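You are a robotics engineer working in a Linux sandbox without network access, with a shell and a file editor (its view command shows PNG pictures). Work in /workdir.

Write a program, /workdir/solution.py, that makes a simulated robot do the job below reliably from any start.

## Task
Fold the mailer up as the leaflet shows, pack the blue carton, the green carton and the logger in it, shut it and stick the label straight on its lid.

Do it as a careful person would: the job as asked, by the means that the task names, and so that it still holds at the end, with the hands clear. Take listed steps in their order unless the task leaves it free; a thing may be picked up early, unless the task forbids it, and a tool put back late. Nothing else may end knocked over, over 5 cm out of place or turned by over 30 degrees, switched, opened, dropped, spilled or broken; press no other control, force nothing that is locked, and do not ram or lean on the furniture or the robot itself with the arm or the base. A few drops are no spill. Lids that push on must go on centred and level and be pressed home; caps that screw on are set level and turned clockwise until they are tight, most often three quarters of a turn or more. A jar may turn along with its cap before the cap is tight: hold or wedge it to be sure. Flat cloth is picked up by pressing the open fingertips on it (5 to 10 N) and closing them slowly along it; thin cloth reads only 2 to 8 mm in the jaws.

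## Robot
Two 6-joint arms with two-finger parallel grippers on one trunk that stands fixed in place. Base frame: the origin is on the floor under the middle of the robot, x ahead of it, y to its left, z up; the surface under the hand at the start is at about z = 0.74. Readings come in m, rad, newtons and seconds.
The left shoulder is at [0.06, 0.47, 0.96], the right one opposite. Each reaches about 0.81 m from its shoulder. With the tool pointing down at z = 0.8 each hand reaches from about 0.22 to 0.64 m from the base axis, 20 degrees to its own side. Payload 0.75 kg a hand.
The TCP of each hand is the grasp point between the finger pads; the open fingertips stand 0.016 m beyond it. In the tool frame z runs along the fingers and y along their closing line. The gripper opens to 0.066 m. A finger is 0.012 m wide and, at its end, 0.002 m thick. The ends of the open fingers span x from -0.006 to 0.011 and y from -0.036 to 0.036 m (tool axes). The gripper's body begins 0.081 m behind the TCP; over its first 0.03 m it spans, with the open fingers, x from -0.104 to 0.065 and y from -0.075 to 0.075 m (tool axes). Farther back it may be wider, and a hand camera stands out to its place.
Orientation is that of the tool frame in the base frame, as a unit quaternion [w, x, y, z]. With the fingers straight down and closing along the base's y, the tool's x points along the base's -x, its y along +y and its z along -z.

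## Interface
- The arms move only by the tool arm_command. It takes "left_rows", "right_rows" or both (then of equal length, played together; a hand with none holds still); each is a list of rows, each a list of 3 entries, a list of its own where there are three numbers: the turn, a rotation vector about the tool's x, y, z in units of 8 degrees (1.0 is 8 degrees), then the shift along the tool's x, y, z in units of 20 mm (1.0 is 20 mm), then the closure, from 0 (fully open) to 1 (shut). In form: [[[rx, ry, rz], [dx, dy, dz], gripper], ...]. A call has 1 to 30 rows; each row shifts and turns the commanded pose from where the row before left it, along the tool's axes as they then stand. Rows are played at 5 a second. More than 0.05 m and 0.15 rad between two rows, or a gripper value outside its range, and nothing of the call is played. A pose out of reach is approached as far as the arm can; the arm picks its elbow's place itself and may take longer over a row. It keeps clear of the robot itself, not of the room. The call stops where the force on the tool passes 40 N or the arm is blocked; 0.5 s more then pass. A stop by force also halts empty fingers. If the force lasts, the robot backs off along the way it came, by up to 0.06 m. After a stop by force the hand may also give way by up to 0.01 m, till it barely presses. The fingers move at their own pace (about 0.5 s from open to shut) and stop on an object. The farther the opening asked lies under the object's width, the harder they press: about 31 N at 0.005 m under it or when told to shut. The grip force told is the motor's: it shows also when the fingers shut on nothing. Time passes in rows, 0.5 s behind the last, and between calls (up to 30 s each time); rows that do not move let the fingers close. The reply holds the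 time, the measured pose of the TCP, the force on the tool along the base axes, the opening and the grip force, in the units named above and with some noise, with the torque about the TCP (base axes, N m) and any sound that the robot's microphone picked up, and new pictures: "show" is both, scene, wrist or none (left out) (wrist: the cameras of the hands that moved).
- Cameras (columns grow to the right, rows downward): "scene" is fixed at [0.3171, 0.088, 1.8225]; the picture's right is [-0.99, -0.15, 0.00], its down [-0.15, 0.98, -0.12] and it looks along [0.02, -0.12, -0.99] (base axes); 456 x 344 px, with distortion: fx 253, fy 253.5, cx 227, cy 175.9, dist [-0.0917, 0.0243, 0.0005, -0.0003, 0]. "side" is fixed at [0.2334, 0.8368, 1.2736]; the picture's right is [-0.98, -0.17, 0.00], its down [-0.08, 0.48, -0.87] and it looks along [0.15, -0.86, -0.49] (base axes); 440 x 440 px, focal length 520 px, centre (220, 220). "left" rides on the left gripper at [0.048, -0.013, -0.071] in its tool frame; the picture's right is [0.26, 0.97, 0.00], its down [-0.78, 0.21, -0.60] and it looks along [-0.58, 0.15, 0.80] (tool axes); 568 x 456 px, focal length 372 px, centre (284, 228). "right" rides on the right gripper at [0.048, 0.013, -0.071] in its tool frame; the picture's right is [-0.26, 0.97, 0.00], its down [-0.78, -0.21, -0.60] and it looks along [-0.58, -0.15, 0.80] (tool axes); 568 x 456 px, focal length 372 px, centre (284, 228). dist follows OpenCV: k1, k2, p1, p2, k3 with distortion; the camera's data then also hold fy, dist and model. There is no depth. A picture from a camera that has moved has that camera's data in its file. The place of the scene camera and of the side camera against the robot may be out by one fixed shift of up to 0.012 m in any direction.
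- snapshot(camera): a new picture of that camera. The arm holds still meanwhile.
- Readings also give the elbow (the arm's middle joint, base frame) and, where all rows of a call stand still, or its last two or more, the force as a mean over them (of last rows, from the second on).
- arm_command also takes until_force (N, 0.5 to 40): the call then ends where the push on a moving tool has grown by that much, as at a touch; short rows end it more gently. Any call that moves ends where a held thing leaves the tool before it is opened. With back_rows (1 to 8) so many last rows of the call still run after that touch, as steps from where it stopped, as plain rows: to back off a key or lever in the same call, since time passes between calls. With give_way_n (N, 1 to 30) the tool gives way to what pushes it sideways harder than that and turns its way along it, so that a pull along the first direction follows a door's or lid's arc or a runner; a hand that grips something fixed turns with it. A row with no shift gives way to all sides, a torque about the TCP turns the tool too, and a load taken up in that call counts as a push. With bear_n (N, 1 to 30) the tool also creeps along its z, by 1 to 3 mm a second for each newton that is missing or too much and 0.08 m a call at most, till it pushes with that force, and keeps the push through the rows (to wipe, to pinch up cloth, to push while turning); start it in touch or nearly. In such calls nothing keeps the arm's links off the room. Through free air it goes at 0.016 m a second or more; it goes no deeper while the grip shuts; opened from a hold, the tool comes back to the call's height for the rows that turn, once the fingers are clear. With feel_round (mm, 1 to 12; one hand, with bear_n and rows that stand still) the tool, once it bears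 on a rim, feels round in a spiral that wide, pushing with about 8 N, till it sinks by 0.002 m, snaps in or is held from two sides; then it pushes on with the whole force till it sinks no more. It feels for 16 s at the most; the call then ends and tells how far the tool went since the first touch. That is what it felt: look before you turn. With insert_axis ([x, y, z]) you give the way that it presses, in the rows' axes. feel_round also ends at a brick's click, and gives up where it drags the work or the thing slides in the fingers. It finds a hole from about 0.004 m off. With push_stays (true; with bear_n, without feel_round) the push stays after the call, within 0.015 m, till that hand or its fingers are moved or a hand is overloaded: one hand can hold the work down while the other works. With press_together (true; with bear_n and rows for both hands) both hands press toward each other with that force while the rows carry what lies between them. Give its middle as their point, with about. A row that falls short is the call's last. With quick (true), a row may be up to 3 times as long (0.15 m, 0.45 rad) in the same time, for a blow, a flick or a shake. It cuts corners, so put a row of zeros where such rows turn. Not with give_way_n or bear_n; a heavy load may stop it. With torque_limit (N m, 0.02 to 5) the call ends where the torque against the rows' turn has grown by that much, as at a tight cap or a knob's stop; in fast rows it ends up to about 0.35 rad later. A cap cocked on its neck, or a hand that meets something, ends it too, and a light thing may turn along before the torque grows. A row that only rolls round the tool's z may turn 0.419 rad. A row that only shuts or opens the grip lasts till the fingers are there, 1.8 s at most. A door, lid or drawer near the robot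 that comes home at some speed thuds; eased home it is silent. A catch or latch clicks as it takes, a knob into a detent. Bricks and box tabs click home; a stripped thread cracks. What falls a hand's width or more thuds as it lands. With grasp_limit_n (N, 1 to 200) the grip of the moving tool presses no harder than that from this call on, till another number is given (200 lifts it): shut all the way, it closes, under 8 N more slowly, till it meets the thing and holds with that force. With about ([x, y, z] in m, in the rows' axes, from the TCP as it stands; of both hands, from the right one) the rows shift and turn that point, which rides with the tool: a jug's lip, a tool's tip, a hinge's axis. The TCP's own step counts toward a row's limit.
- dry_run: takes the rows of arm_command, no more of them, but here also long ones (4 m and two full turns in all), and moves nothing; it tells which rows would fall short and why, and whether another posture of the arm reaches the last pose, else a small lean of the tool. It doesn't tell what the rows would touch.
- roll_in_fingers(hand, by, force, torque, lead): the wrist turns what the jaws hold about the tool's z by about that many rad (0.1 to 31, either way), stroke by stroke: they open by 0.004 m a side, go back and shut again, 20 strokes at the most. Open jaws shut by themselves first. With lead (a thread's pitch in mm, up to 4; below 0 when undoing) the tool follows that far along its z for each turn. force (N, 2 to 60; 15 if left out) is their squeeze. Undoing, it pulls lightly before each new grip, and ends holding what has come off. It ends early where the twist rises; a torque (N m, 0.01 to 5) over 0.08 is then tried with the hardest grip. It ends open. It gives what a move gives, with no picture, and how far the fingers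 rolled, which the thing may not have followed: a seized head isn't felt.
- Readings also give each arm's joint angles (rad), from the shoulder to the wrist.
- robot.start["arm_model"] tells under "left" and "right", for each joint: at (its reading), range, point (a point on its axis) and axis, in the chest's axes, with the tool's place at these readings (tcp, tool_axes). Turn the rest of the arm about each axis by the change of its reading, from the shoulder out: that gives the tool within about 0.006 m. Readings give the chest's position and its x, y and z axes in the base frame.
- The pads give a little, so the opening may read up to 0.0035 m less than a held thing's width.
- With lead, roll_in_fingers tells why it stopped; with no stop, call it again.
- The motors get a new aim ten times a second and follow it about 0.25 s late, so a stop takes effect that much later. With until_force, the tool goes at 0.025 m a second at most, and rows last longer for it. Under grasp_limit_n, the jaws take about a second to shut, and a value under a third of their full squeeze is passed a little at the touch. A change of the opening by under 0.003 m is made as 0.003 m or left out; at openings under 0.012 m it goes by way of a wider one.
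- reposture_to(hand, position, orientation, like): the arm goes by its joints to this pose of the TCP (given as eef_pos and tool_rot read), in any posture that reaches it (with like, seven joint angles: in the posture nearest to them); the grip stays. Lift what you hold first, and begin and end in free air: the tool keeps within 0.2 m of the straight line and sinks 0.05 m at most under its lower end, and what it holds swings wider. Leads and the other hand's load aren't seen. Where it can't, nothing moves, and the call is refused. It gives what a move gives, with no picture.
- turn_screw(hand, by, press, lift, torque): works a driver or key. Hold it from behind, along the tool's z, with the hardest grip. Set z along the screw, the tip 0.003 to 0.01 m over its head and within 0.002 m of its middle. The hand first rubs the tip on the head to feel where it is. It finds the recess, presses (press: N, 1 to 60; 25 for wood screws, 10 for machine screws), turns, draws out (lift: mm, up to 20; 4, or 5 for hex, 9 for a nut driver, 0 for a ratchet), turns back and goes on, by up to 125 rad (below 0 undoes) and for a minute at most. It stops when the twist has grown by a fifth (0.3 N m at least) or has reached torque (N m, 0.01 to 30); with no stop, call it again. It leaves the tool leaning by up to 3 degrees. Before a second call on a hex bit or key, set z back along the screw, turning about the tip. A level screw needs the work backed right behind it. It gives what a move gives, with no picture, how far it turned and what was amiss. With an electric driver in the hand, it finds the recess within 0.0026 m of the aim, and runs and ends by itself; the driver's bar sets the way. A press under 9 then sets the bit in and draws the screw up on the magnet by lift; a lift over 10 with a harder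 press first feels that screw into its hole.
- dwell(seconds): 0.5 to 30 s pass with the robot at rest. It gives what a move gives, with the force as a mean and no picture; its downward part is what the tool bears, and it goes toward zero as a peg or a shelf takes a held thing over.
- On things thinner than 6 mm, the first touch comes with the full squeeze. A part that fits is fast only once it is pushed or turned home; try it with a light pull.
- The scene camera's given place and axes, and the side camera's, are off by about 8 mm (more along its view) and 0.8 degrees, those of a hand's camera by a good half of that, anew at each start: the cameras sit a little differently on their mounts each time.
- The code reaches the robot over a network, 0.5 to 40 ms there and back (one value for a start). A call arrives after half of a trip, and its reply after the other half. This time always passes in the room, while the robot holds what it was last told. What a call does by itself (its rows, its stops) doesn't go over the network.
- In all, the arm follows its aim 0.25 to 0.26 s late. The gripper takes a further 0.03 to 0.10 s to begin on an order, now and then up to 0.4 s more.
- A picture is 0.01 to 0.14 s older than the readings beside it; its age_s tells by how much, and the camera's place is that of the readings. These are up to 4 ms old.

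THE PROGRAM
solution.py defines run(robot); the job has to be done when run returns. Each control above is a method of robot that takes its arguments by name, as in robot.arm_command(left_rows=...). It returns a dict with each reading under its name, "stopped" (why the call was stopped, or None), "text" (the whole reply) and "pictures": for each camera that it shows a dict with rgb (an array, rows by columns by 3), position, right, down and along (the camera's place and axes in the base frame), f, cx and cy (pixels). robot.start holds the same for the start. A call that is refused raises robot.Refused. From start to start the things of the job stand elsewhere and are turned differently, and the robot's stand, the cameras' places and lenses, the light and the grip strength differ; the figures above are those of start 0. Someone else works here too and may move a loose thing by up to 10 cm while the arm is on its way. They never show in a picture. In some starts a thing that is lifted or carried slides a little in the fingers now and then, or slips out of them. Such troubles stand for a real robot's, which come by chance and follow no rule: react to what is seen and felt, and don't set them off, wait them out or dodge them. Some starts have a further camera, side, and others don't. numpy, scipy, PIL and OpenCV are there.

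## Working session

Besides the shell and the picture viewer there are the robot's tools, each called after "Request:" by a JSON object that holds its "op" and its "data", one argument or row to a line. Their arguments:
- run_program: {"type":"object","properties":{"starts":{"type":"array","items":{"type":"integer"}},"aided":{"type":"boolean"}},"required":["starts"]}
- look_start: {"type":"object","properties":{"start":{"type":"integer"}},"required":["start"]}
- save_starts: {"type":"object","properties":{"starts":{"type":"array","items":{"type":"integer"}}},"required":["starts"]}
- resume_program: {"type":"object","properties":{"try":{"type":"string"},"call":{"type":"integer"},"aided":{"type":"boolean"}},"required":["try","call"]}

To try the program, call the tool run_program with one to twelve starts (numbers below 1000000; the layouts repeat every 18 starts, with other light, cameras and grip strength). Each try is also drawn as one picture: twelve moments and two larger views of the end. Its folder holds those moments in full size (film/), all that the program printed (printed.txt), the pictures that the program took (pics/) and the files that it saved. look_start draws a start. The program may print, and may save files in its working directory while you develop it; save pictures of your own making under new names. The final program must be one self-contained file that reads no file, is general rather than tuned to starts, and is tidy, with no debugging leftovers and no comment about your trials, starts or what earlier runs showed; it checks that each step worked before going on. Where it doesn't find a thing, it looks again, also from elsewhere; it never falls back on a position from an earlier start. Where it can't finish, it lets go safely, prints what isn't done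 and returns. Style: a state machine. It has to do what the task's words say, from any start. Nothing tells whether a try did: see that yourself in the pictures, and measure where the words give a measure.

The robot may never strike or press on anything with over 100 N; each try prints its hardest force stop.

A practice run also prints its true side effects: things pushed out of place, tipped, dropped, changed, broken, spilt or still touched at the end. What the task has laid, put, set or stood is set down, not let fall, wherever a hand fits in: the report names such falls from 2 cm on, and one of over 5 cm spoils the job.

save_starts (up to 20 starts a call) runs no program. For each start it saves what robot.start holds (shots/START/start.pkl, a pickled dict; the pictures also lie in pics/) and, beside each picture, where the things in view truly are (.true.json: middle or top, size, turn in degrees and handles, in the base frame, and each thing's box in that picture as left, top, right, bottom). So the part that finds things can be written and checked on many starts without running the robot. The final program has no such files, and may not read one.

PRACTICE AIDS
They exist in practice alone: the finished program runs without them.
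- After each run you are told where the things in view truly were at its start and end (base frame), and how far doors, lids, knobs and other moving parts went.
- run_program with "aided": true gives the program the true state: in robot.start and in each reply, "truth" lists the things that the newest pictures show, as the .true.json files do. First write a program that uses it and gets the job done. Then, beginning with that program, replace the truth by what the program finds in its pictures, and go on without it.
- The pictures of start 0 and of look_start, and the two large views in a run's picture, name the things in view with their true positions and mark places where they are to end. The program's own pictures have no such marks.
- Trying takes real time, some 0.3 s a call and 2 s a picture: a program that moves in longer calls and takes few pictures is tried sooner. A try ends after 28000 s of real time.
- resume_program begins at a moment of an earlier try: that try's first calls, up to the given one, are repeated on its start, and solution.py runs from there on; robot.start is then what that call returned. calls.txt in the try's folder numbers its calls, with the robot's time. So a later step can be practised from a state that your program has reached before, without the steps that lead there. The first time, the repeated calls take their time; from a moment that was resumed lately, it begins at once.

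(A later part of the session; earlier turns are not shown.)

```bash
cd /workdir && cat dev/p3_see.py; cat dev/chk.py dev/mock.py dev/mont.py dev/crop.py
```

```text
# ---------------------------------------------------------------- seeing

def camera_pose(picture):
    return np.column_stack([picture['right'], picture['down'], picture['along']]), np.array(picture['position'], float)


def project(picture, pose, points):
    """Pixels of points, for a camera whose axes and place are given in the points' frame."""
    local = (points - pose[1]) @ pose[0]
    depth = np.maximum(local[..., 2], 0.01)
    x, y = local[..., 0] / depth, local[..., 1] / depth
    if 'dist' in picture:
        k1, k2, p1, p2, k3 = picture['dist']
        r = np.minimum(x * x + y * y, 2.0)
        x, y = x * k + 2 * p1 * x * y + p2 * (r + 2 * x * x), y * k + p1 * (r + 2 * y * y) + 2 * p2 * x * y
    return np.stack([picture['f'] * x + picture['cx'], picture.get('fy', picture['f']) * y + picture['cy']], -1) - 0.5


def sample(image, pixels, outside=None):
    shape = pixels.shape[:-1]
    grid = pixels.reshape(-1, shape[-1], 2).astype(np.float32)
    border = dict(borderMode=cv2.BORDER_REPLICATE) if outside is None else dict(borderValue=outside)
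    return cv2.remap(image, grid[..., 0], grid[..., 1], cv2.INTER_LINEAR, **border).reshape(*shape, *image.shape[2:])


def prepare(picture):
    """Add the smoothed colours and the masks of the card and of the table top."""
    smooth = cv2.GaussianBlur(picture['rgb'].astype(np.float32), (0, 0), 0.8)
    r, g, b = cv2.split(smooth)
    greenish = (g - r) / (g + r + 8)
    card = (greenish > 0.14) & (b > 0.5 * g) & (b < 1.15 * g)
    table = (g > 70) & (g > 0.93 * r) & (greenish < 0.14) & (b < 0.85 * g)
    return dict(picture, smooth=smooth, red=r, card=card.astype(np.float32), table=table.astype(np.float32))


def seen_from(place, pose):
    """A camera's pose in the frame of a thing that lies on the table at place = (x, y, yaw)."""
    R = rot(Z, place[2])
    return R.T @ pose[0], R.T @ (pose[1] - [place[0], place[1], TABLE])


def nudged(pose, shift, degrees):
    return from_rotvec(np.radians(degrees)) @ pose[0], pose[1] + shift


def silhouette(picture, pose, angles, names):
    """Outline points of the named panels that should show against the background, with pixels and normals."""
    poses = panel_poses(angles)
    height, width = picture['red'].shape
    mask = np.zeros((height, width), np.uint8)
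    for name, (R, t) in poses.items():
        outline = BLANK[name][3] @ R.T + t
        if ((outline - pose[1]) @ pose[0][:, 2]).min() > 0.012:
            cv2.fillPoly(mask, [np.round(project(picture, pose, outline) * 8).astype(np.int32)], 1, shift=3)
    found, pixels, normals = [], [], []
    for name in names:
        R, t = poses[name]
        flat, direction = SAMPLES[name]
        points = flat @ R.T + t
        pixel = project(picture, pose, points)
        along, outward, upward = (project(picture, pose, points + 1e-4 * d @ R.T) - pixel
                                  for d in (direction, np.cross(direction, Z), Z))
        normal = along[:, ::-1] * [-1, 1] / (np.linalg.norm(along, axis=1, keepdims=True) + 1e-12)
        normal *= np.sign((normal * outward).sum(1, keepdims=True))
        flat = flat + Z * CARD / 2 * np.sign((normal * upward).sum(1, keepdims=True))
        pixel = project(picture, pose, flat @ R.T + t)
        keep = (pixel > 3).all(1) & (pixel < [width - 4, height - 4]).all(1)
        keep &= (points - pose[1]) @ pose[0][:, 2] > 0.03
        keep &= sample(mask, pixel[:, None] + normal[:, None] * np.array([[2.5], [5], [9]])).max(1) == 0
        found.append((name, flat[keep]))
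        pixels.append(pixel[keep])
        normals.append(normal[keep])
    return found, np.vstack(pixels), np.vstack(normals)


def find_edges(picture, pixels, normals, reach):
    """Distance along each normal to the step from card to table, and whether there is one."""
    offsets = np.arange(-reach - 8, reach + 8.1, 0.5)
    lines = pixels[:, None] + normals[:, None] * offsets[:, None]
    red, card, table = (sample(picture[key], lines) for key in ('red', 'card', 'table'))
    k = np.arange(16, len(offsets) - 16)
    rise = (red[:, k + 2] - red[:, k - 2]) / (red[:, k + 2] + red[:, k - 2] + 200)
    inside = np.maximum.reduce([card[:, k - 6], card[:, k - 11], card[:, k - 16]]) > 0.5
    score = rise * (inside & (table[:, k + 6] > 0.5) & (rise > 0.03)) * (1 - 0.5 * (offsets[k] / (reach + 1)) ** 2)
    i, j = np.arange(len(pixels)), np.clip(score.argmax(1), 1, len(k) - 2)
    a, b, c = rise[i, j - 1], rise[i, j], rise[i, j + 1]
    return offsets[k][j] + 0.5 * np.clip(0.5 * (a - c) / np.minimum(a - 2 * b + c, -1e-6), -1, 1), score[i, j] > 0


def fit_outline(pictures, model, size, reaches, names=tuple(BLANK), extra=None, x=None):
    """Fit the mailer's outline to the pictures.

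    model(x) gives the cameras' poses in the mailer's frame and the crease angles; x is in units of its
    own expected spread. Returns x, its covariance and the number of matching edge points in each picture.
    """
    x = np.zeros(size) if x is None else x
    for reach in reaches:
        poses, angles = model(x)
        matches = []
        for picture, pose in zip(pictures, poses):
            found, pixels, normals = silhouette(picture, pose, angles, names)
            shift, good = find_edges(picture, pixels, normals, reach) if len(pixels) else (np.zeros(0), np.zeros(0, bool))
            matches.append((found, (pixels + normals * shift[:, None])[good], normals[good], good))

        def misfit(x):
            poses, angles = model(x)
            panels = panel_poses(angles)
            out = []
            for picture, pose, (found, targets, normals, good) in zip(pictures, poses, matches):
                points = np.vstack([flat @ panels[name][0].T + panels[name][1] for name, flat in found])[good]
                out.append(((project(picture, pose, points) - targets) * normals).sum(1))
            return np.concatenate(out + ([extra(x)] if extra else []))

        r = misfit(x)
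        J = np.stack([(misfit(x + 1e-3 * e) - r) / 1e-3 for e in np.eye(size)], 1)
        step = np.zeros(size)
        for scale in (reach, reach / 2, reach / 3, reach / 4):
            weight = 1 / (1 + ((r + J @ step) / scale) ** 2) ** 2 / max(2.0, reach / 2) ** 2
            H = J.T @ (J * weight[:, None]) + np.eye(size)
            step = -np.linalg.solve(H, J.T @ (weight * r) + x)
        x = x + step
    parts = np.split(np.abs(r + J @ step) < 1.5, np.cumsum([len(match[1]) for match in matches]))
    return x, np.linalg.inv(H), [int(part.sum()) for part in parts[:len(pictures)]]


def find_flat_blank(picture):
    """Place of the flat blank in a picture from above, and the share of it that shows."""
    step = 0.004
    xs, ys = np.arange(-0.1, 0.8, step), np.arange(-0.55, 0.55, step)
    pixels = project(picture, picture['pose'], np.stack(np.meshgrid(xs, ys, [TABLE + CARD], indexing='ij'), -1)[:, :, 0])
    evidence = sample(picture['card'] - picture['table'], pixels, 0)
    best = (-np.inf, None, 0)
    for yaw in range(-60, 61, 3):
        shape = np.zeros((141, 141), np.uint8)
        for panel in BLANK.values():
            cv2.fillPoly(shape, [np.round(((panel[3] @ rot(Z, yaw).T)[:, 1::-1] / step + 70) * 8).astype(np.int32)], 1, shift=3)
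        score = cv2.matchTemplate(evidence, (2.0 * shape - cv2.dilate(shape, np.ones((11, 11)))).astype(np.float32), cv2.TM_CCORR)
        i, j = np.unravel_index(score.argmax(), score.shape)
        if score[i, j] > best[0]:
            best = (score[i, j], np.array([xs[i + 70], ys[j + 70], yaw]), (evidence[i:i + 141, j:j + 141][shape > 0] > 0).mean())
    return best[1], best[2]


def align_camera(picture, place):
    """Pose of an uncalibrated camera in the frame of the flat blank, and the number of edge points that match."""
    pose = seen_from(place, picture['pose'])
    found, _, normals = silhouette(picture, pose, {}, tuple(BLANK))
    if len(normals) < 20:
        return pose, 0
    points = np.vstack([flat for _, flat in found])
    turns = np.stack(np.meshgrid(*[np.arange(-6, 6.1, 1.0)] * 2, np.arange(-6, 6.1, 2.0)), -1).reshape(-1, 3) @ pose[0].T
    pixels = np.array([project(picture, nudged(pose, 0, turn), points) for turn in turns])
    evidence = picture['card'] - picture['table']
    score = sum(sample(evidence, pixels - d * normals, 0) - sample(evidence, pixels + d * normals, 0) for d in (4, 9))
    pose = nudged(pose, 0, turns[score.sum(1).argmax()])
    x, _, counts = fit_outline([picture], lambda x: ([nudged(pose, x[:3] * 0.015, x[3:] * 3)], {}), 6, (20, 14, 9, 5, 3))
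    return nudged(pose, x[:3] * 0.015, x[3:] * 3), counts[0]


def fingertip_outline():
    points, directions = [], []
    for s in (-1, 1):
        a, b, c, d = np.array([mm(7.5, 34, 16), mm(-2.9, 34, 16), mm(-13.5, 36.9, -14), mm(13.2, 49.6, -14)]) * [1, s, 1]
        for start, end, count in ((d, a + mm(0, s * 1.2, 0), 14), (a, b, 8), (b, c, 14)):
            points.append(start + (end - start) * np.linspace(0.12, 0.88, count)[:, None])
            directions.append(np.tile((end - start) * s, (count, 1)))
    return np.vstack(points), np.vstack(directions)


def find_fingertips(arm, pictures):
    """The open fingers stay dark in all pictures: their outline tells how the camera sits on the hand."""
    picture = pictures[0]
    bright = np.max([p['smooth'][..., 1] for p in pictures], 0)
    R, p = arm.mount
    points, directions = fingertip_outline()

    def outline(shift):
        pixels = project(picture, (R, p + shift), points)
        along = project(picture, (R, p + shift), points + 1e-3 * directions) - pixels
        return pixels, along[:, ::-1] * [-1, 1] / np.linalg.norm(along, axis=1, keepdims=True)

    shifts = np.stack(np.meshgrid(*[np.arange(-0.0165, 0.017, 0.0015)] * 3), -1).reshape(-1, 3)
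    pixels, normals = project(picture, (R, p), points - shifts[:, None]), outline(0)[1]
    level = np.log(bright + 30)
    shift = shifts[np.clip(sample(level, pixels + 4 * normals) - sample(level, pixels - 4 * normals), -0.4, 0.4).mean(1).argmax()]
    for reach in (10, 6, 3):
        pixels, normals = outline(shift)
        offsets = np.arange(-reach, reach + 0.1, 0.25)
        lines = pixels[:, None] + normals[:, None] * offsets[:, None]
        rise = sample(bright, lines + normals[:, None]) - sample(bright, lines - normals[:, None])
        targets, normals = pixels + normals * offsets[rise.argmax(1)][:, None], normals * (rise.max(1, keepdims=True) > 10)
        shift = least_squares(lambda s: ((outline(s)[0] - targets) * normals).sum(1), shift, loss='soft_l1', x_scale=0.001).x
    return shift, lambda mount: ((project(picture, mount, points) - targets) * normals).sum(1)


def calibrate(body, pictures, place):
    """Joint offsets, camera mounts and the blank's place, from pictures of the flat blank."""
    aligned = [(picture, *align_camera(picture, place)) for picture in pictures]
    aligned = [(picture, pose) for picture, pose, count in aligned if count > 60]
    if any(sum(picture['name'] == hand for picture, _ in aligned) < 3 for hand in HANDS):
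        return None
    tips = {hand: find_fingertips(body.arms[hand], [p for p in pictures if p['name'] == hand]) for hand in HANDS}
    joint_spread = np.radians([1.2, 0.6, 0.6, 2.5, 1.5, 2.0])

    def unpack(x):
        arms = {}
        for hand, part in zip(HANDS, (x[3:15], x[15:27])):
            arms[hand] = (part[:6] * joint_spread, nudged(body.arms[hand].mount, part[6:9] * 0.006, part[9:] * 0.4))
        return place + x[:3] * [0.02, 0.02, 3], arms

    def misfit(x):
        where, arms = unpack(x)
        out = [x] + [tips[hand][1](arms[hand][1]) / 2 for hand in HANDS]
        for picture, seen in aligned:
            if picture['name'] in HANDS:
                offset, mount = arms[picture['name']]
                p, R = body.arms[picture['name']].chain(picture['q'] + offset)[:2]
                pose, spread = seen_from(where, (R @ mount[0], p + R @ mount[1])), (0.001, 0.001, 0.004)
            else:
                pose, spread = seen_from(where, picture['pose']), (0.01, 0.01, 0.02)
            turn = seen[0] @ pose[0].T
            out += [(pose[1] - turn.T @ seen[1]) / spread[0] / 1.5, (pose[1] - seen[1]) / spread[1] / 1.5, to_rotvec(turn) / spread[2]]
        return np.concatenate(out)

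    x = np.zeros(27)
    x[9:12], x[21:24] = (tips[hand][0] / 0.006 for hand in HANDS)
    x = least_squares(misfit, x, max_nfev=10).x
    where, arms = unpack(least_squares(misfit, x, loss='soft_l1', max_nfev=20).x)
    for hand in HANDS:
        body.arms[hand].offset, body.arms[hand].mount = arms[hand]
    for picture, _ in aligned:
        if picture['name'] not in HANDS:
            def model(x):
                return [seen_from(where, nudged(picture['pose'], x[:3] * 0.008, x[3:] * 0.8))], {}
            x = fit_outline([picture], model, 6, (10, 6, 4, 3, 3))[0]
            body.fixed[picture['name']] = nudged(picture['pose'], x[:3] * 0.008, x[3:] * 0.8)
    return where


def fit_mailer(pictures, place, angles, free=(), reaches=(14, 9, 5, 3, 3), names=tuple(BLANK), spread=(0.008, 0.008, 3), slack=10.0):
    """Refine the mailer's place and the free crease angles; also their spreads and the matching edge points."""
    count = len(free)

    def unpack(x):
        return place + x[:3] * spread, {**angles, **{name: angles.get(name, 0.0) + slack * d for name, d in zip(free, x[3:])}}

    def model(x):
        where, folded = unpack(x)
        return [seen_from(where, nudged(picture['pose'], part[:3] * 0.001, part[3:] * (0.25 if picture['name'] in HANDS else 0.03)))
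                for picture, part in zip(pictures, x[3 + count:].reshape(-1, 6))], folded

    x, covariance, counts = fit_outline(pictures, model, 3 + count + 6 * len(pictures), reaches, names)
    return (*unpack(x), dict(zip(free, slack * np.sqrt(np.diag(covariance)[3:]))), counts)


"""dev: clearance checker. poses in the mailer frame."""
import pickle
from scipy.spatial import ConvexHull
exec(open('/workdir/dev/p1_base.py').read()+open('/workdir/dev/p2_arm.py').read())
np.set_printoptions(linewidth=200,suppress=True,precision=1)
START=pickle.load(open('/workdir/shots/17/start.pkl','rb'))
ARMS={h:Arm(START,h) for h in HANDS}
def boxp(x0,x1,y0,y1,z0,z1): return np.array([[x,y,z] for x in(x0,x1) for y in(y0,y1) for z in(z0,z1)],float)
def parts(w):
    h=w*500; P={}
    for s in(-1,1):
        P['f%+d'%s]=np.vstack([boxp(-3,7.5,h+0.5,h+2.5,16,16),boxp(-13.5,13.2,h+3,h+16,-14,-14),boxp(-26,20,h+6,h+32,-50,-50),boxp(-30,20,h+6,h+42,-81,-81)])*[1,s,1]
    P['body']=boxp(-35,20,-75,75,-135,-81); P['d405']=boxp(-108,-35,-25,25,-135,-84); P['cam']=boxp(20,65,-28,28,-111,-71); P['wrist']=boxp(-35,35,-35,35,-230,-135)
    return {k:v/1000 for k,v in P.items()}
def surf(V,step=0.006):
    H=ConvexHull(V); out=[]
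    for a,b,c in V[H.simplices]:
        n=max(2,int(max(np.linalg.norm(a-b),np.linalg.norm(a-c),np.linalg.norm(b-c))/step)+1)
        out+=[a+(b-a)*i/n+(c-a)*j/n for i in range(n+1) for j in range(n+1-i)]
    return np.array(out)
GRID={}
for n,p in BLANK.items():
    o=p[3]; g=np.stack(np.meshgrid(np.arange(o[:,0].min(),o[:,0].max(),.003),np.arange(o[:,1].min(),o[:,1].max(),.003)),-1).reshape(-1,2)
    g=[q for q in g if cv2.pointPolygonTest((o[:,:2]*1000).astype(np.float32),tuple(q*1000),False)>0]
    g=np.vstack([np.c_[g,np.full(len(g),CARD/2)],outline_samples(o,0.0015)[0]]); GRID[n]=np.vstack([g+Z*CARD/2,g-Z*CARD/2])
def short(n): return n.replace('right ','R').replace('left ','L').replace('front ear','fear').replace('back ear','bear')
def both(**k): return {s+' '+n.replace('fear','front ear').replace('bear','back ear'):v for n,v in k.items() for s in HANDS}
def check(hand,W,angles,place=(0.365,0.02,0),other=None,lim=8,tag='',extra={}):
    p,R,w=W[:3]; M=rot(Z,place[2]); o=np.array([*place[:2],TABLE]); out=[]
    pl,Rl=M.T@(p-o),M.T@R; poses=panel_poses(angles)
    obs={n:(GRID[n]@poses[n][0].T+poses[n][1],GRID[n]) for n in BLANK}
    if other is not None:
        P=np.vstack([surf(V) for V in parts(other[2]).values()]); P=(P@other[1].T+other[0]-o)@M; obs['HAND']=(P,P)
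    for n,P in extra.items(): obs[n]=(P,P)
    hulls={k:ConvexHull(V).equations for k,V in parts(w).items()}
    for n,(P,flat) in obs.items():
        L=(P-pl)@Rl; best=(1e9,)
        for k,E in hulls.items():
            d=(L@E[:,:3].T+E[:,3]).max(1); i=d.argmin()
            if d[i]<best[0]: best=(d[i],k,i)
        d,k,i=best
        if d*1000<(lim if n!='HAND' else 25): out.append(f"{short(n)}:{d*1000:.0f}[{k} z{L[i,2]*1000:.0f} @{flat[i,0]*1000:.0f},{flat[i,1]*1000:.0f}]")
    V=np.vstack([V for k,V in parts(w).items() if k[0]!='f'])@R.T+p
    low=(V[:,2].min()-TABLE)*1000; S=np.vstack([surf(V,0.02) for V in parts(w).values()])@R.T+p
    pl=np.maximum(S[:,0]-0.19,S[:,2]-0.84).min()*1000
    a=ARMS[hand]; sols=[a.solve(p,R,np.array([a.at[0]*0+ (1 if hand=='left' else 1)*0.8,0.0,1.2,0,1.0,r])) for r in (-2,-0.7,0.7,2)]
    a.q,miss=min(sols,key=lambda s:(s[1]>1e-3)*100*(1+s[1])+10*(s[0][4]<0)+abs(s[0][3]))
    wr=a.chain(a.q)[2]; reach=np.linalg.norm(wr[4]-wr[1])
    print(tag,hand[0],'reach %.3f'%reach,'MISS %.0f'%(miss*1000) if miss>1e-3 else '','q',np.round(a.q[3:],1),'low %.0f'%low if low<90 else '','plate %.0f'%pl if pl<30 else '',' '.join(out))
def grip(hand,place,tip,tilt,opening=0.0,finger=0):
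    S=np.diag([1.0,SIDE[hand],1.0]); M=rot(Z,place[2])
    R=M@S@rot(Y,-(tilt[3] if len(tilt)>3 else 0))@rot(X,-tilt[0])@rot(Y,-tilt[1])@DOWN@rot(Z,tilt[2])@S
    return np.array([*place[:2],TABLE])+M@S@mm(*tip)-R@[0.0023,SIDE[hand]*finger*(opening/2+0.001),TIP],R,opening
def dr(a): return np.cos(np.radians(a)),np.sin(np.radians(a))
"""kinematic dry run of solution.py: checks row limits and reach. truth is static except for slides."""
import runpy,pickle,sys,copy,numpy as np,io,contextlib,os
os.chdir('/tmp'); G=runpy.run_path('/workdir/solution.py'); g=G['run'].__globals__
from scipy.spatial.transform import Rotation
class Refused(Exception): pass
class Mock:
    Refused=Refused
    def __init__(s):
        s.start=pickle.load(open('/workdir/shots/17/start.pkl','rb')); s.calls=0; s.rows=0; s.worst={}
    def bind(s,b):
        s.b=b; s.arms=copy.deepcopy(b.arms); s.cmd={h:a.chain(a.command)[:2] for h,a in s.arms.items()}; s.w={h:a.width for h,a in s.arms.items()}
    def reply(s):
        r=dict(stopped=None,text='',pictures=s.start['pictures'])
        for h,a in s.arms.items():
            p,R=a.chain(a.q)[:2]; x,y,z,w=Rotation.from_matrix(R).as_quat()
            r.update({h+'_eef_pos':p,h+'_tool_rot':[w,x,y,z],h+'_joint angles':np.insert(a.q,2,0),h+'_gripper_width':s.w[h],h+'_wrist_force':np.zeros(3),h+'_moment':np.zeros(3),h+'_gripper_force':0})
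        return r
    def arm_command(s,**k):
        s.calls+=1
        for h,a in s.arms.items():
            rows=k.get(h+'_rows') or []; assert len(rows)<=30
            for i,(r,d,c) in enumerate(rows):
                r=np.radians(8)*np.array(r); d=0.02*np.array(d)
                if np.linalg.norm(d)>0.05 or np.linalg.norm(r)>0.15: raise Refused(f'row {i} {h} {np.linalg.norm(d)} {np.linalg.norm(r)}')
                p,R=s.cmd[h]; s.cmd[h]=(p+R@d,R@g['from_rotvec'](r)); q,miss=a.solve(*s.cmd[h],a.q); a.q=q-a.softness(q)[0]; s.w[h]=0.066*(1-c)
                if miss>0.001: print('MISS',s.calls,h,i,miss,file=sys.stderr)
                if abs(q[4])<0.2 or abs(q[3])>2.7 or abs(q[5])>2.8 or q[4]>2.05: s.worst[s.calls,h]=np.round(q,2)
        s.rows+=len(k.get('left_rows') or k.get('right_rows')); return s.reply()
    def dwell(s,**k): s.calls+=1; return s.reply()
    def snapshot(s,**k): s.calls+=1; return s.reply()
m=Mock(); old=g['load_ck']
def load(rb):
    b,st=old(rb); m.bind(b); return b,st
g['load_ck']=load; g['prepare']=lambda p:dict(p); g['save_ck']=lambda *a,**k:None
E3=g['E3']; sl=E3.slide
def slide(e,goal,**k):
    sl(e,goal,**k); t=e.b.robot.truth['mailer']; t['centre'][:2]=goal[:2]; t['yaw']=goal[2]-90; e.place=goal
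E3.slide=slide
N=g['now']; FAKE=eval(sys.argv[1]) if len(sys.argv)>1 else {}
g['now']=lambda b,n: FAKE[n] if n in FAKE else N(b,n)
with contextlib.redirect_stdout(io.StringIO()): g['run'](m)
print('mock ok',m.calls,'calls',m.rows,'rows'); [print(' near limit',k,v) for k,v in m.worst.items()]
import sys,glob,os
from PIL import Image,ImageDraw
def mont(files,out='/workdir/v/a.png',cols=3,scale=1.0,flip=True):
    ims=[]
    for f in files:
        im=Image.open(f).convert('RGB')
        if flip and ('left' in os.path.basename(f) or 'right' in os.path.basename(f)): im=im.rotate(180)
        w=int(568*scale); im=im.resize((w,int(im.height*w/im.width)),Image.LANCZOS) if im.width/im.height>1.1 else im.resize((int(456*scale),int(456*scale)),Image.LANCZOS)
        ImageDraw.Draw(im).text((3,3),os.path.basename(f)[:-4],fill=(255,255,0)); ims.append(im)
    w=max(i.width for i in ims);h=max(i.height for i in ims)
    W=Image.new('RGB',(w*cols,h*((len(ims)+cols-1)//cols)))
    for k,im in enumerate(ims): W.paste(im,((k%cols)*w,(k//cols)*h))
    W.save(out)
if __name__=='__main__':
    a=sys.argv[1:]; cols=int(a[0]); sc=float(a[1]); mont([f for f in a[2:] if f.endswith(".png")],cols=cols,scale=sc)
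import sys,glob,os
from PIL import Image,ImageDraw
# crop.py cols zoom x0 y0 x1 y1 files
a=sys.argv[1:]; cols=int(a[0]); z=float(a[1]); box=tuple(map(int,a[2:6])); fs=[f for f in a[6:] if f.endswith('.png')]
ims=[]
for f in fs:
    im=Image.open(f).convert('RGB').crop(box); im=im.resize((int(im.width*z),int(im.height*z)),Image.LANCZOS); ImageDraw.Draw(im).text((3,3),os.path.basename(f)[:-4],fill=(255,255,0)); ims.append(im)
w,h=ims[0].size; W=Image.new('RGB',(w*cols,h*((len(ims)+cols-1)//cols)))
for k,im in enumerate(ims): W.paste(im,((k%cols)*w,(k//cols)*h))
W.save('/workdir/v/a.png')
```

```bash
cd /workdir && for f in e18 e20 e21 e22 e23; do echo "## $f"; cat dev/$f.py; done; cat runs/046_start17/printed.txt | cut -c1-220; ls runs/046_start17/pics
```

```text
## e18
def run(robot):
    b,place=load_ck(robot); e=E3(b,place); e.sync(); h='left'; a=b.arms[h]
    e.travel({'left':e.W('left',(-78,75,150),(0,0,90),OPEN),'right':e.W('right',(20,110,150),(20,0,0),OPEN)})
    pry(e,h,(-108.8,75),'front',38)
    e.go(h,[(-114,70,90)],(25,7,90),OPEN,-1)
    e.hold("right",20,58,(0,0,0),16,OPEN); e.sync(); save_ck(b,e.place)
    th=now(b,'front wall'); c,s=dr(th); eu,ez=-54-54.8*c,54.8*s
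    e.go(h,[(eu-12,70,40),(eu-10,70,7)],(25,7,90),OPEN,-1)
    e.go(h,[(eu+3,70,7),(eu+3,70,7,6,0,0)],(25,7,90),OPEN,-1,touching=True,step=0.004); e.see(h)
    for t in (32,42,55):
        c2,s2=dr(t); e.go(h,[(-54-54.8*c2+3,70,7+54.8*(s2-s)*(0.9 if t<50 else 0.8),5,0,2)],(25,7,90),OPEN,-1,touching=True,step=0.004); e.see(h)
    for t in (70,90,110,125,137):
        c2,s2=dr(t); e.go(h,[(-54-40*c2-1.4*s2,70,1.4+40*s2-1.4*c2+(3 if t>100 else 0),3*s2,0,3*c2)],(25,7,90),OPEN,-1,touching=True,step=0.006); e.see(h)
    b.take(b.robot.dwell(seconds=6)); e.see('side')
    e.go(h,[(-54,70,45),(-75,70,45),(-80,70,100)],(25,7,90),OPEN,-1); e.let(); e.see(h,'side'); e.sync(); save_ck(b,e.place)
## e20
def pry2(e,h,edge,out,top,f=10,down=18,bias=0.3,spin=None,dwell=15,gap=3):
    b=e.b; a=b.arms[h]; L0=2.4
    spin=(0 if out=='side' else 90) if spin is None else spin
    d=np.array({'front':[-1,0],'far':[1,0],'side':[0,1]}[out]); g=-1 if spin==0 or out=='far' else 1
    u,v=np.array(edge)+d*(gap-67)
    def W(L,z,F,w,cmd):
        p,R,_,P=e.W(h,(u,v,z,0,0,-F),(L*d[1],-L*d[0],spin),w,g); return p,R,cmd,P
    def moment(): return np.array(b.reply[h+'_moment'])@np.cross(rot(Z,e.place[2])@[d[0],d[1]*SIDE[h],0],Z)
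    def say(t): print('  ',b.robot.n,t,'in',e.tip(h,g),'out',e.tip(h,-g),'F',a.force,'M%.2f'%moment(),'w%.1f'%(a.width*1000),b.reply[h+'_gripper_force'],np.round(a.q*1000))
    L=L0+bias
    b.move({h:[W(L,70,0,OPEN,OPEN),W(L,12,0,OPEN,OPEN)]})
    b.move({h:[W(L,2,0,OPEN,OPEN),W(L,2,down,OPEN,OPEN)]},step=0.003,touching=True); say('down'); a.planted=True
    b.move({h:[W(L,2,down,OPEN-0.003,0.054)]},touching=True,rest=5,grasp_limit_n=f); say('shut'); e.see(h)
    w=a.width; a.planted=False
    for t in (1,2,4,7,11,top/2,top):
        b.move({h:[W(L-t,2,down,w-0.007*(1-dr(t)[0]),0.048)]},touching=True,turn=0.04); say(t); e.see(h)
    p,R=a.aimed(); b.move({h:[(p,R,0.048,a.push/2),(p,R,OPEN,a.push/2)]},touching=True,rest=1)
    b.move({h:[(p,R,OPEN),(p+0.07*Z,R,OPEN)]},touching=True); e.see(h); e.sync()
def run(robot):
    b,place=load_ck(robot); e=E3(b,place); e.sync()
    e.travel({'right':e.W('right',(-10,192,110),(10,0,-90),OPEN),'left':e.W('left',(230,50,110),(0,0,90),OPEN)})
    pry2(e,'left',(263,40),'far',30,f=11); save_ck(b,e.place)
## e21
def raise_back(e):
    b=e.b; h='left'; w=OPEN
    def arc(a,push=0,r=None):
        r0,v,L,sw=(np.interp(a,(0,8,25,60,90,120,142),t) for t in ((184,184,184,182,176,170,165),(74,66,54,52,52,52,52),(42,50,62,62,58,45,35),(0,0,0,-8,-15,-18,-20)))
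        c,s=dr(a); r=r or r0; return (54+r*c,v,1.4+r*s,0,-push,0),(L,0,0,sw)
    def sweep(L,**k): P=[arc(a,np.interp(a,(8,30),(2,0))) for a in L]; e.go(h,[p for p,t in P],[t for p,t in P],w,1,touching=True,step=0.015,**k)
    T=(42,0,0)
    e.travel({'right':e.W('right',(-5,30,110),(15,0,-90),0.03),h:e.W(h,(238,92,90),T,w,1)})
    e.hold('right',-5,30,(15,0,-90),16,0.03); e.sync()
    e.go(h,[(238,92,10)],T,w,1)
    e.go(h,[(238,90,0),(238,90,-1,0,0,-3)],T,w,1,step=0.002,touching=True); z0=e.tip(h,1)[2]
    e.go(h,[(238,90,z0+1),(238,74,z0+1),(238,74,z0+1,0,-2,0)],T,w,1,step=0.004,touching=True); e.see(h)
    for L in ([4,8],[16,25,36,48,60],[70,78]): sweep(L); e.see(h,'side')
    b.take(b.robot.dwell(seconds=4))
    sweep([66,54,42,30]); e.let(); e.see(h,'side')
    e.travel({'right':e.W('right',(-10,185,110),(10,0,-90),OPEN)}); e.hold('right',-10,185,(10,0,-90),16,OPEN); e.sync()
    for L in ([40,50,60],[70,80,90],[100,110,120],[130,141]): sweep(L); e.see(h,'side')
    b.take(b.robot.dwell(seconds=6))
    sweep([130,118,106,94,82,70,64]); p,t=arc(64); e.go(h,[(p[0],190,p[2]+20)],t,w,1); e.let(); e.see('side',h); e.sync()
def run(robot):
    b,place=load_ck(robot); e=E3(b,place); e.sync()
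    raise_back(e); save_ck(b,e.place)
## e22
def ear(s,phi,th=77):
    c,sn=dr(th); r,rho=24,np.interp(phi,(0,90,150),(41,38,34))
    n=np.array([-s*sn,0,c]); H=np.array([s*(54+r*c),92.4,1.4+r*sn]); cp,sp=dr(phi)
    d=cp*Y+sp*n; out=sp*Y-cp*n
    tilt=(np.interp(phi,(25,60,90),(30,16,12)),np.interp(phi,(0,30,60,100),(0,4,12,17)),90) if s>0 else (10,np.interp(phi,(0,60),(-6,0)),90)
    return H+rho*d+out*np.interp(phi,(0,90),(2,6)),tilt,(np.interp(phi,(40,90),(OPEN,0.03)) if s>0 else 0.)
def ears(e,h,T):
    b=e.b; o=OTHER[h]; HT=(0,19,0)
    p,t,w=ear(1,-22)
    e.travel({o:e.W(o,(-7,112,110),HT,OPEN),h:e.W(h,(p[0],175,110),t,w,1)})
    e.hold(o,-7,112,HT,16,OPEN); e.sync()
    def sweep(s,L,**k): P=[ear(s,a) for a in L]; e.go(h,[p[0] for p in P],[p[1] for p in P],[p[2] for p in P],1,touching=True,step=0.012,say=False,**k)
    e.go(h,[(p[0],175,35),p+[0,20,0]],t,w,1)
    sweep(1,[-22,-10,0,15,30]); sweep(1,[45,60,75]); sweep(1,[90,105,120,136]); b.take(b.robot.dwell(seconds=T[0])); e.see(h,'side')
    sweep(1,[120,105,90,75,60]); p,t,w=ear(1,60); p2,t2,_=ear(-1,-50); e.see(h)
    e.go(h,[p+[0,35,40],(p2[0],p2[1]+10,75)],[t,t2],[w,0],1,grasp_limit_n=200,rest=3); e.go(h,[p2+[0,10,0]],t2)
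    sweep(-1,[-50,-25,0,20,40,60]); sweep(-1,[80,100,116,132]); b.take(b.robot.dwell(seconds=T[1])); e.see(h)
    sweep(-1,[110,90,70,55]); p,t,w=ear(-1,55); e.go(h,[p+[0,20,70]],t); e.let(); e.see(h,'side'); e.sync()
def run(robot):
    b,place=load_ck(robot); e=E3(b,place); e.sync()
    ears(e,'left',(30,12)); save_ck(b,e.place); ears(e,'right',(8,20)); save_ck(b,e.place)
## e23
def ear(s,phi,th=77):
    c,sn=dr(th); r,rho=24,np.interp(phi,(0,90,150),(41,38,34))
    n=np.array([-s*sn,0,c]); H=np.array([s*(54+r*c),92.4,1.4+r*sn]); cp,sp=dr(phi)
    d=cp*Y+sp*n; out=sp*Y-cp*n
    tilt=(np.interp(phi,(25,60,90),(30,16,12)),np.interp(phi,(0,30,60,100),(0,4,12,17)),90) if s>0 else (10,np.interp(phi,(0,60),(-6,0)),90)
    return H+rho*d+out*np.interp(phi,(0,90),(2,6)),tilt,(np.interp(phi,(40,90),(OPEN,0.03)) if s>0 else 0.)
def ears(e,h,T):
    b=e.b; o=OTHER[h]; HT=(0,19,0)
    p,t,w=ear(1,-22)
    e.travel({o:e.W(o,(-7,112,110),HT,OPEN),h:e.W(h,(p[0],175,110),t,w,1)})
    e.hold(o,-7,112,HT,16,OPEN); e.sync()
    def sweep(s,L,**k): P=[ear(s,a) for a in L]; e.go(h,[p[0] for p in P],[p[1] for p in P],[p[2] for p in P],1,touching=True,step=0.012,say=False,**k)
    e.go(h,[(p[0],175,35),p+[0,20,0]],t,w,1)
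    for L in ([-22,-10,0,15,30],[37,45],[52,60],[67,75],[82,90],[97,105,112,120,128,136]): sweep(1,L); print(L[-1],ear(1,L[-1])[0],e.tip(h,1),b.arms[h].force,b.arms[h].width,b.reply[h+'_gripper_force'],b.arms[h].q[3:]); e.see(h)
    b.take(b.robot.dwell(seconds=T[0])); e.see(h,'side')
    sweep(1,[120,105,90,75,60]); p,t,w=ear(1,60); p2,t2,_=ear(-1,-50); e.see(h)
    e.go(h,[p+[0,35,40],(p2[0],p2[1]+10,75)],[t,t2],[w,0],1,grasp_limit_n=200,rest=3); e.go(h,[p2+[0,10,0]],t2)
    sweep(-1,[-50,-25,0,20,40,60]); sweep(-1,[80,100,116,132]); b.take(b.robot.dwell(seconds=T[1])); e.see(h)
    sweep(-1,[110,90,70,55]); p,t,w=ear(-1,55); e.go(h,[p+[0,20,70]],t); e.let(); e.see(h,'side'); e.sync()
def run(robot):
    b,place=load_ck(robot); e=E3(b,place); e.sync()
    ears(e,'right',(6,6)); save_ck(b,e.place)
[223]  Lbear=79 Lfear=81 Ltop=1 Rbear=79 Rfear=78 | [0.364, 0.022, 0.742] 0.0 tilt 0
   227 r [-10.  50.   1.   0.   0. -16.] -> [-11.7  49.9   2.2] F [ 5.4  8.1 25.9] w40.0
[228]  back=72 front=76 Lbear=79 Lfear=81 Ltop=1 Rbear=79 Rfear=78 tuck=15 | [0.364, 0.022, 0.741] 0.0 tilt 0
   229 l [ -6. 216.  10.] -> [ -6.2 215.2   9.5] F [ 1.5 -1.1  3. ] w65.8 | H [-11.8  49.9   2.2] [ 4.2  7.2 25.8]
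   230 l [ -6. 216.  -1.   0.   0.  -3.] -> [ -7.1 215.8  -1.3] F [ 0.8 -0.6  8.1] w65.8 | H [-11.8  49.9   2.2] [ 4.9  6.8 24.8]
   231 l [ -6.  211.   -1.3   0.   -6.    0. ] -> [ -5.2 210.6  -1.1] F [ 0.2  7.  -5.4] w66.0 | H [-11.6  50.    2.4] [-2.4 -7.4 25. ]
[232]  back=72 front=76 Lbear=79 Lfear=81 Ltop=1 Rbear=79 | [0.365, 0.022, 0.741] 0.0 tilt 0
   233 l [ -6.  210.1   6.3   0.   -6.1   0.5] -> [ -4.7 210.2   6.3] F [ 6.4  0.8 -6.3] w66.0 | H [-11.6  50.1   2.3] [-2.2 -5.7 23.6]
[234]  back=72 front=76 Lbear=79 Lfear=81 Linner=1 Louter=3 Ltop=2 Rbear=79 | [0.365, 0.021, 0.741] 0.0 tilt 0
   235 l [ -6.  206.3  25.5   0.   -6.2  -0.1] -> [ -4.4 204.8  26.1] F [ 6.6  1.6 -3.5] w66.0 | H [-11.6  50.1   2.3] [-3.1 -7.1 23.2]
[236]  back=72 front=76 Lbear=79 Lfear=81 Linner=12 Louter=3 Ltop=12 Rbear=79 | [0.365, 0.021, 0.741] 0.0 tilt 0
   237 l [ -6.  191.1  52.6   0.   -4.2  -0.8] -> [ -4.4 191.5  53.8] F [ 7.8 -0.9 -2.9] w66.0 | H [-11.6  50.1   2.3] [ 1.2 -0.5 25.2]
[238]  back=72 front=76 Lbear=79 Lfear=81 Linner=14 Louter=15 Ltop=18 Rbear=79 | [0.365, 0.021, 0.741] 0.0 tilt 0
   239 l [ -6.  146.   82.9   0.   -1.2   0.7] -> [ -4.8 145.5  85.4] F [-0.8  1.5 -4.1] w58.3 | H [-11.6  50.2   2.2] [ 1.8  2.3 24.3]
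[240]  back=72 front=76 Lbear=79 Lfear=81 Linner=9 Louter=51 Ltop=15 Rbear=79 | [0.365, 0.021, 0.741] 0.0 tilt 0
   241 l [-6.  97.2 93.   0.  -1.4  0. ] -> [-5.5 95.9 94.6] F [-6.   5.4  0.1] w34.7 | H [-11.6  50.2   2.2] [ 1.7  2.6 24.7]
[242]  back=72 front=75 Lbear=87 Lfear=88 Linner=6 Louter=84 Ltop=11 Rbear=79 | [0.365, 0.021, 0.741] 0.0 tilt 0
   243 l [-6.  76.3 92.9  0.  -2.6 -1.5] -> [-7.  73.5 94. ] F [-4.8  7.5  3.5] w31.8 | H [-11.6  50.2   2.3] [-0.2 -2.3 22.7]
[244]  back=72 front=75 Lbear=96 Lfear=98 Linner=11 Louter=92 Ltop=18 Rbear=79 | [0.365, 0.021, 0.741] 0.0 tilt 0
   245 l [-6.  58.7 79.4  0.  -1.5 -2.6] -> [-7.2 57.9 79.9] F [-3.2  5.8  3.8] w31.6 | H [-11.6  50.2   2.2] [ 1.9  3.1 25. ]
[246]  back=72 front=75 Lbear=99 Lfear=98 Linner=13 Louter=92 Ltop=45 Rbear=79 | [0.365, 0.021, 0.741] 0.0 tilt 0
   247 l [-6.  50.5 61.8  0.  -0.3 -3. ] -> [-7.9 48.3 62.2] F [-5.   6.   2.6] w0.0 | H [-11.6  50.2   2.2] [ 4.6  7.3 24.7]
[248]  back=72 front=75 Lbear=87 Lfear=87 Linner=24 Louter=84 Ltop=69 Rbear=79 | [0.365, 0.021, 0.741] 0.0 tilt 0
[249]  back=72 front=75 Lbear=87 Lfear=87 Linner=24 Louter=84 Ltop=69 Rbear=79 Rfear=78 | [0.365, 0.021, 0.741] 0.0 tilt 0
CK 249 
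   250 l [-6.  49.3 59.2  0.  -0.1 -3. ] -> [-7.  49.9 58.7] F [ 5.4 -7.9 -2.2] w65.3 | H [-11.6  50.2   2.2] [ 3.   6.2 25.3]
[251]  back=73 front=75 Lbear=79 Lfear=81 Linner=25 Louter=31 Ltop=83 Rbear=79 Rfear=78 | [0.365, 0.021, 0.741] 0.0 tilt 0
   252 l [-6.  53.9 37.6  0.   1.5 -2.6] -> [-6.3 58.9 34.8] F [-0.3 -1.1  5.8] w56.9 | H [-11.6  50.4   2.2] [ 1.5  3.3 24.5]
[253]  back=74 front=75 Lbear=88 Lfear=88 Linner=22 Louter=12 Ltop=117 Rbear=79 Rfear=78 | [0.365, 0.021, 0.741] 0.0 tilt 0
   254 l [-6.  68.  22.5  0.   0.  -1.5] -> [-5.6 71.4 22.3] F [-0.2 -0.6  6.6] w31.0 | H [-11.7  50.5   2.2] [-3.1 -3.9 23.8]
[255]  back=73 front=74 Lbear=111 Lfear=111 Linner=21 Louter=15 Ltop=140 Rbear=79 Rfear=78 | [0.365, 0.021, 0.741] -1.0 tilt 0
   256 l [-6.  85.  16.6  0.   0.  -0.2] -> [-4.8 82.6 20.1] F [ 7.2 -8.4 -4.1] w13.7 | H [-11.7  50.5   2.3] [-3.3 -3.9 23.6]
[257]  back=73 front=73 Lbear=98 Lfear=98 Linner=22 Ltop=143 Rbear=79 Rfear=78 | [0.365, 0.021, 0.741] -1.0 tilt 0
0.0019 33.2
[259]  back=73 front=72 Lbear=85 Lfear=92 Linner=40 Louter=-1 Ltop=114 Rbear=79 Rfear=78 | [0.364, 0.021, 0.742] 0.0 tilt 0
[261]  back=73 front=72 Lbear=79 Lfear=86 Linner=40 Ltop=105 Rbear=79 Rfear=78 | [0.364, 0.021, 0.741] 0.0 tilt 0
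[265]  back=73 front=72 Lbear=79 Lfear=81 Linner=22 Louter=15 Ltop=74 Rbear=79 Rfear=78 | [0.364, 0.022, 0.741] 0.0 tilt 0
[266]  Lbear=79 Lfear=81 Linner=22 Louter=15 Ltop=74 Rbear=79 Rfear=78 | [0.364, 0.022, 0.741] 0.0 tilt 0
CK 266 
270_scene.json
270_scene.png
271_scene.json
271_scene.png
276_scene.json
276_scene.png
280_left.json
280_left.png
282_left.json
282_left.png
284_left.json
284_left.png
286_left.json
286_left.png
288_left.json
288_left.png
290_left.json
290_left.png
292_left.json
292_left.png
294_left.json
294_left.png
296_left.json
296_left.png
297_side.json
297_side.png
300_left.json
300_left.png
302_left.json
302_left.png
304_left.json
304_left.png
306_left.json
306_left.png
308_left.json
308_left.png
310_left.json
310_left.png
313_left.json
313_left.png
314_side.json
314_side.png
315_scene.json
315_scene.png
```

```bash
cd /workdir && python3 dev/mont.py 3 0.8 runs/046_start17/pics/{290_left,292_left,294_left,296_left,297_side,300_left}.png
```

```text
(no output)
```

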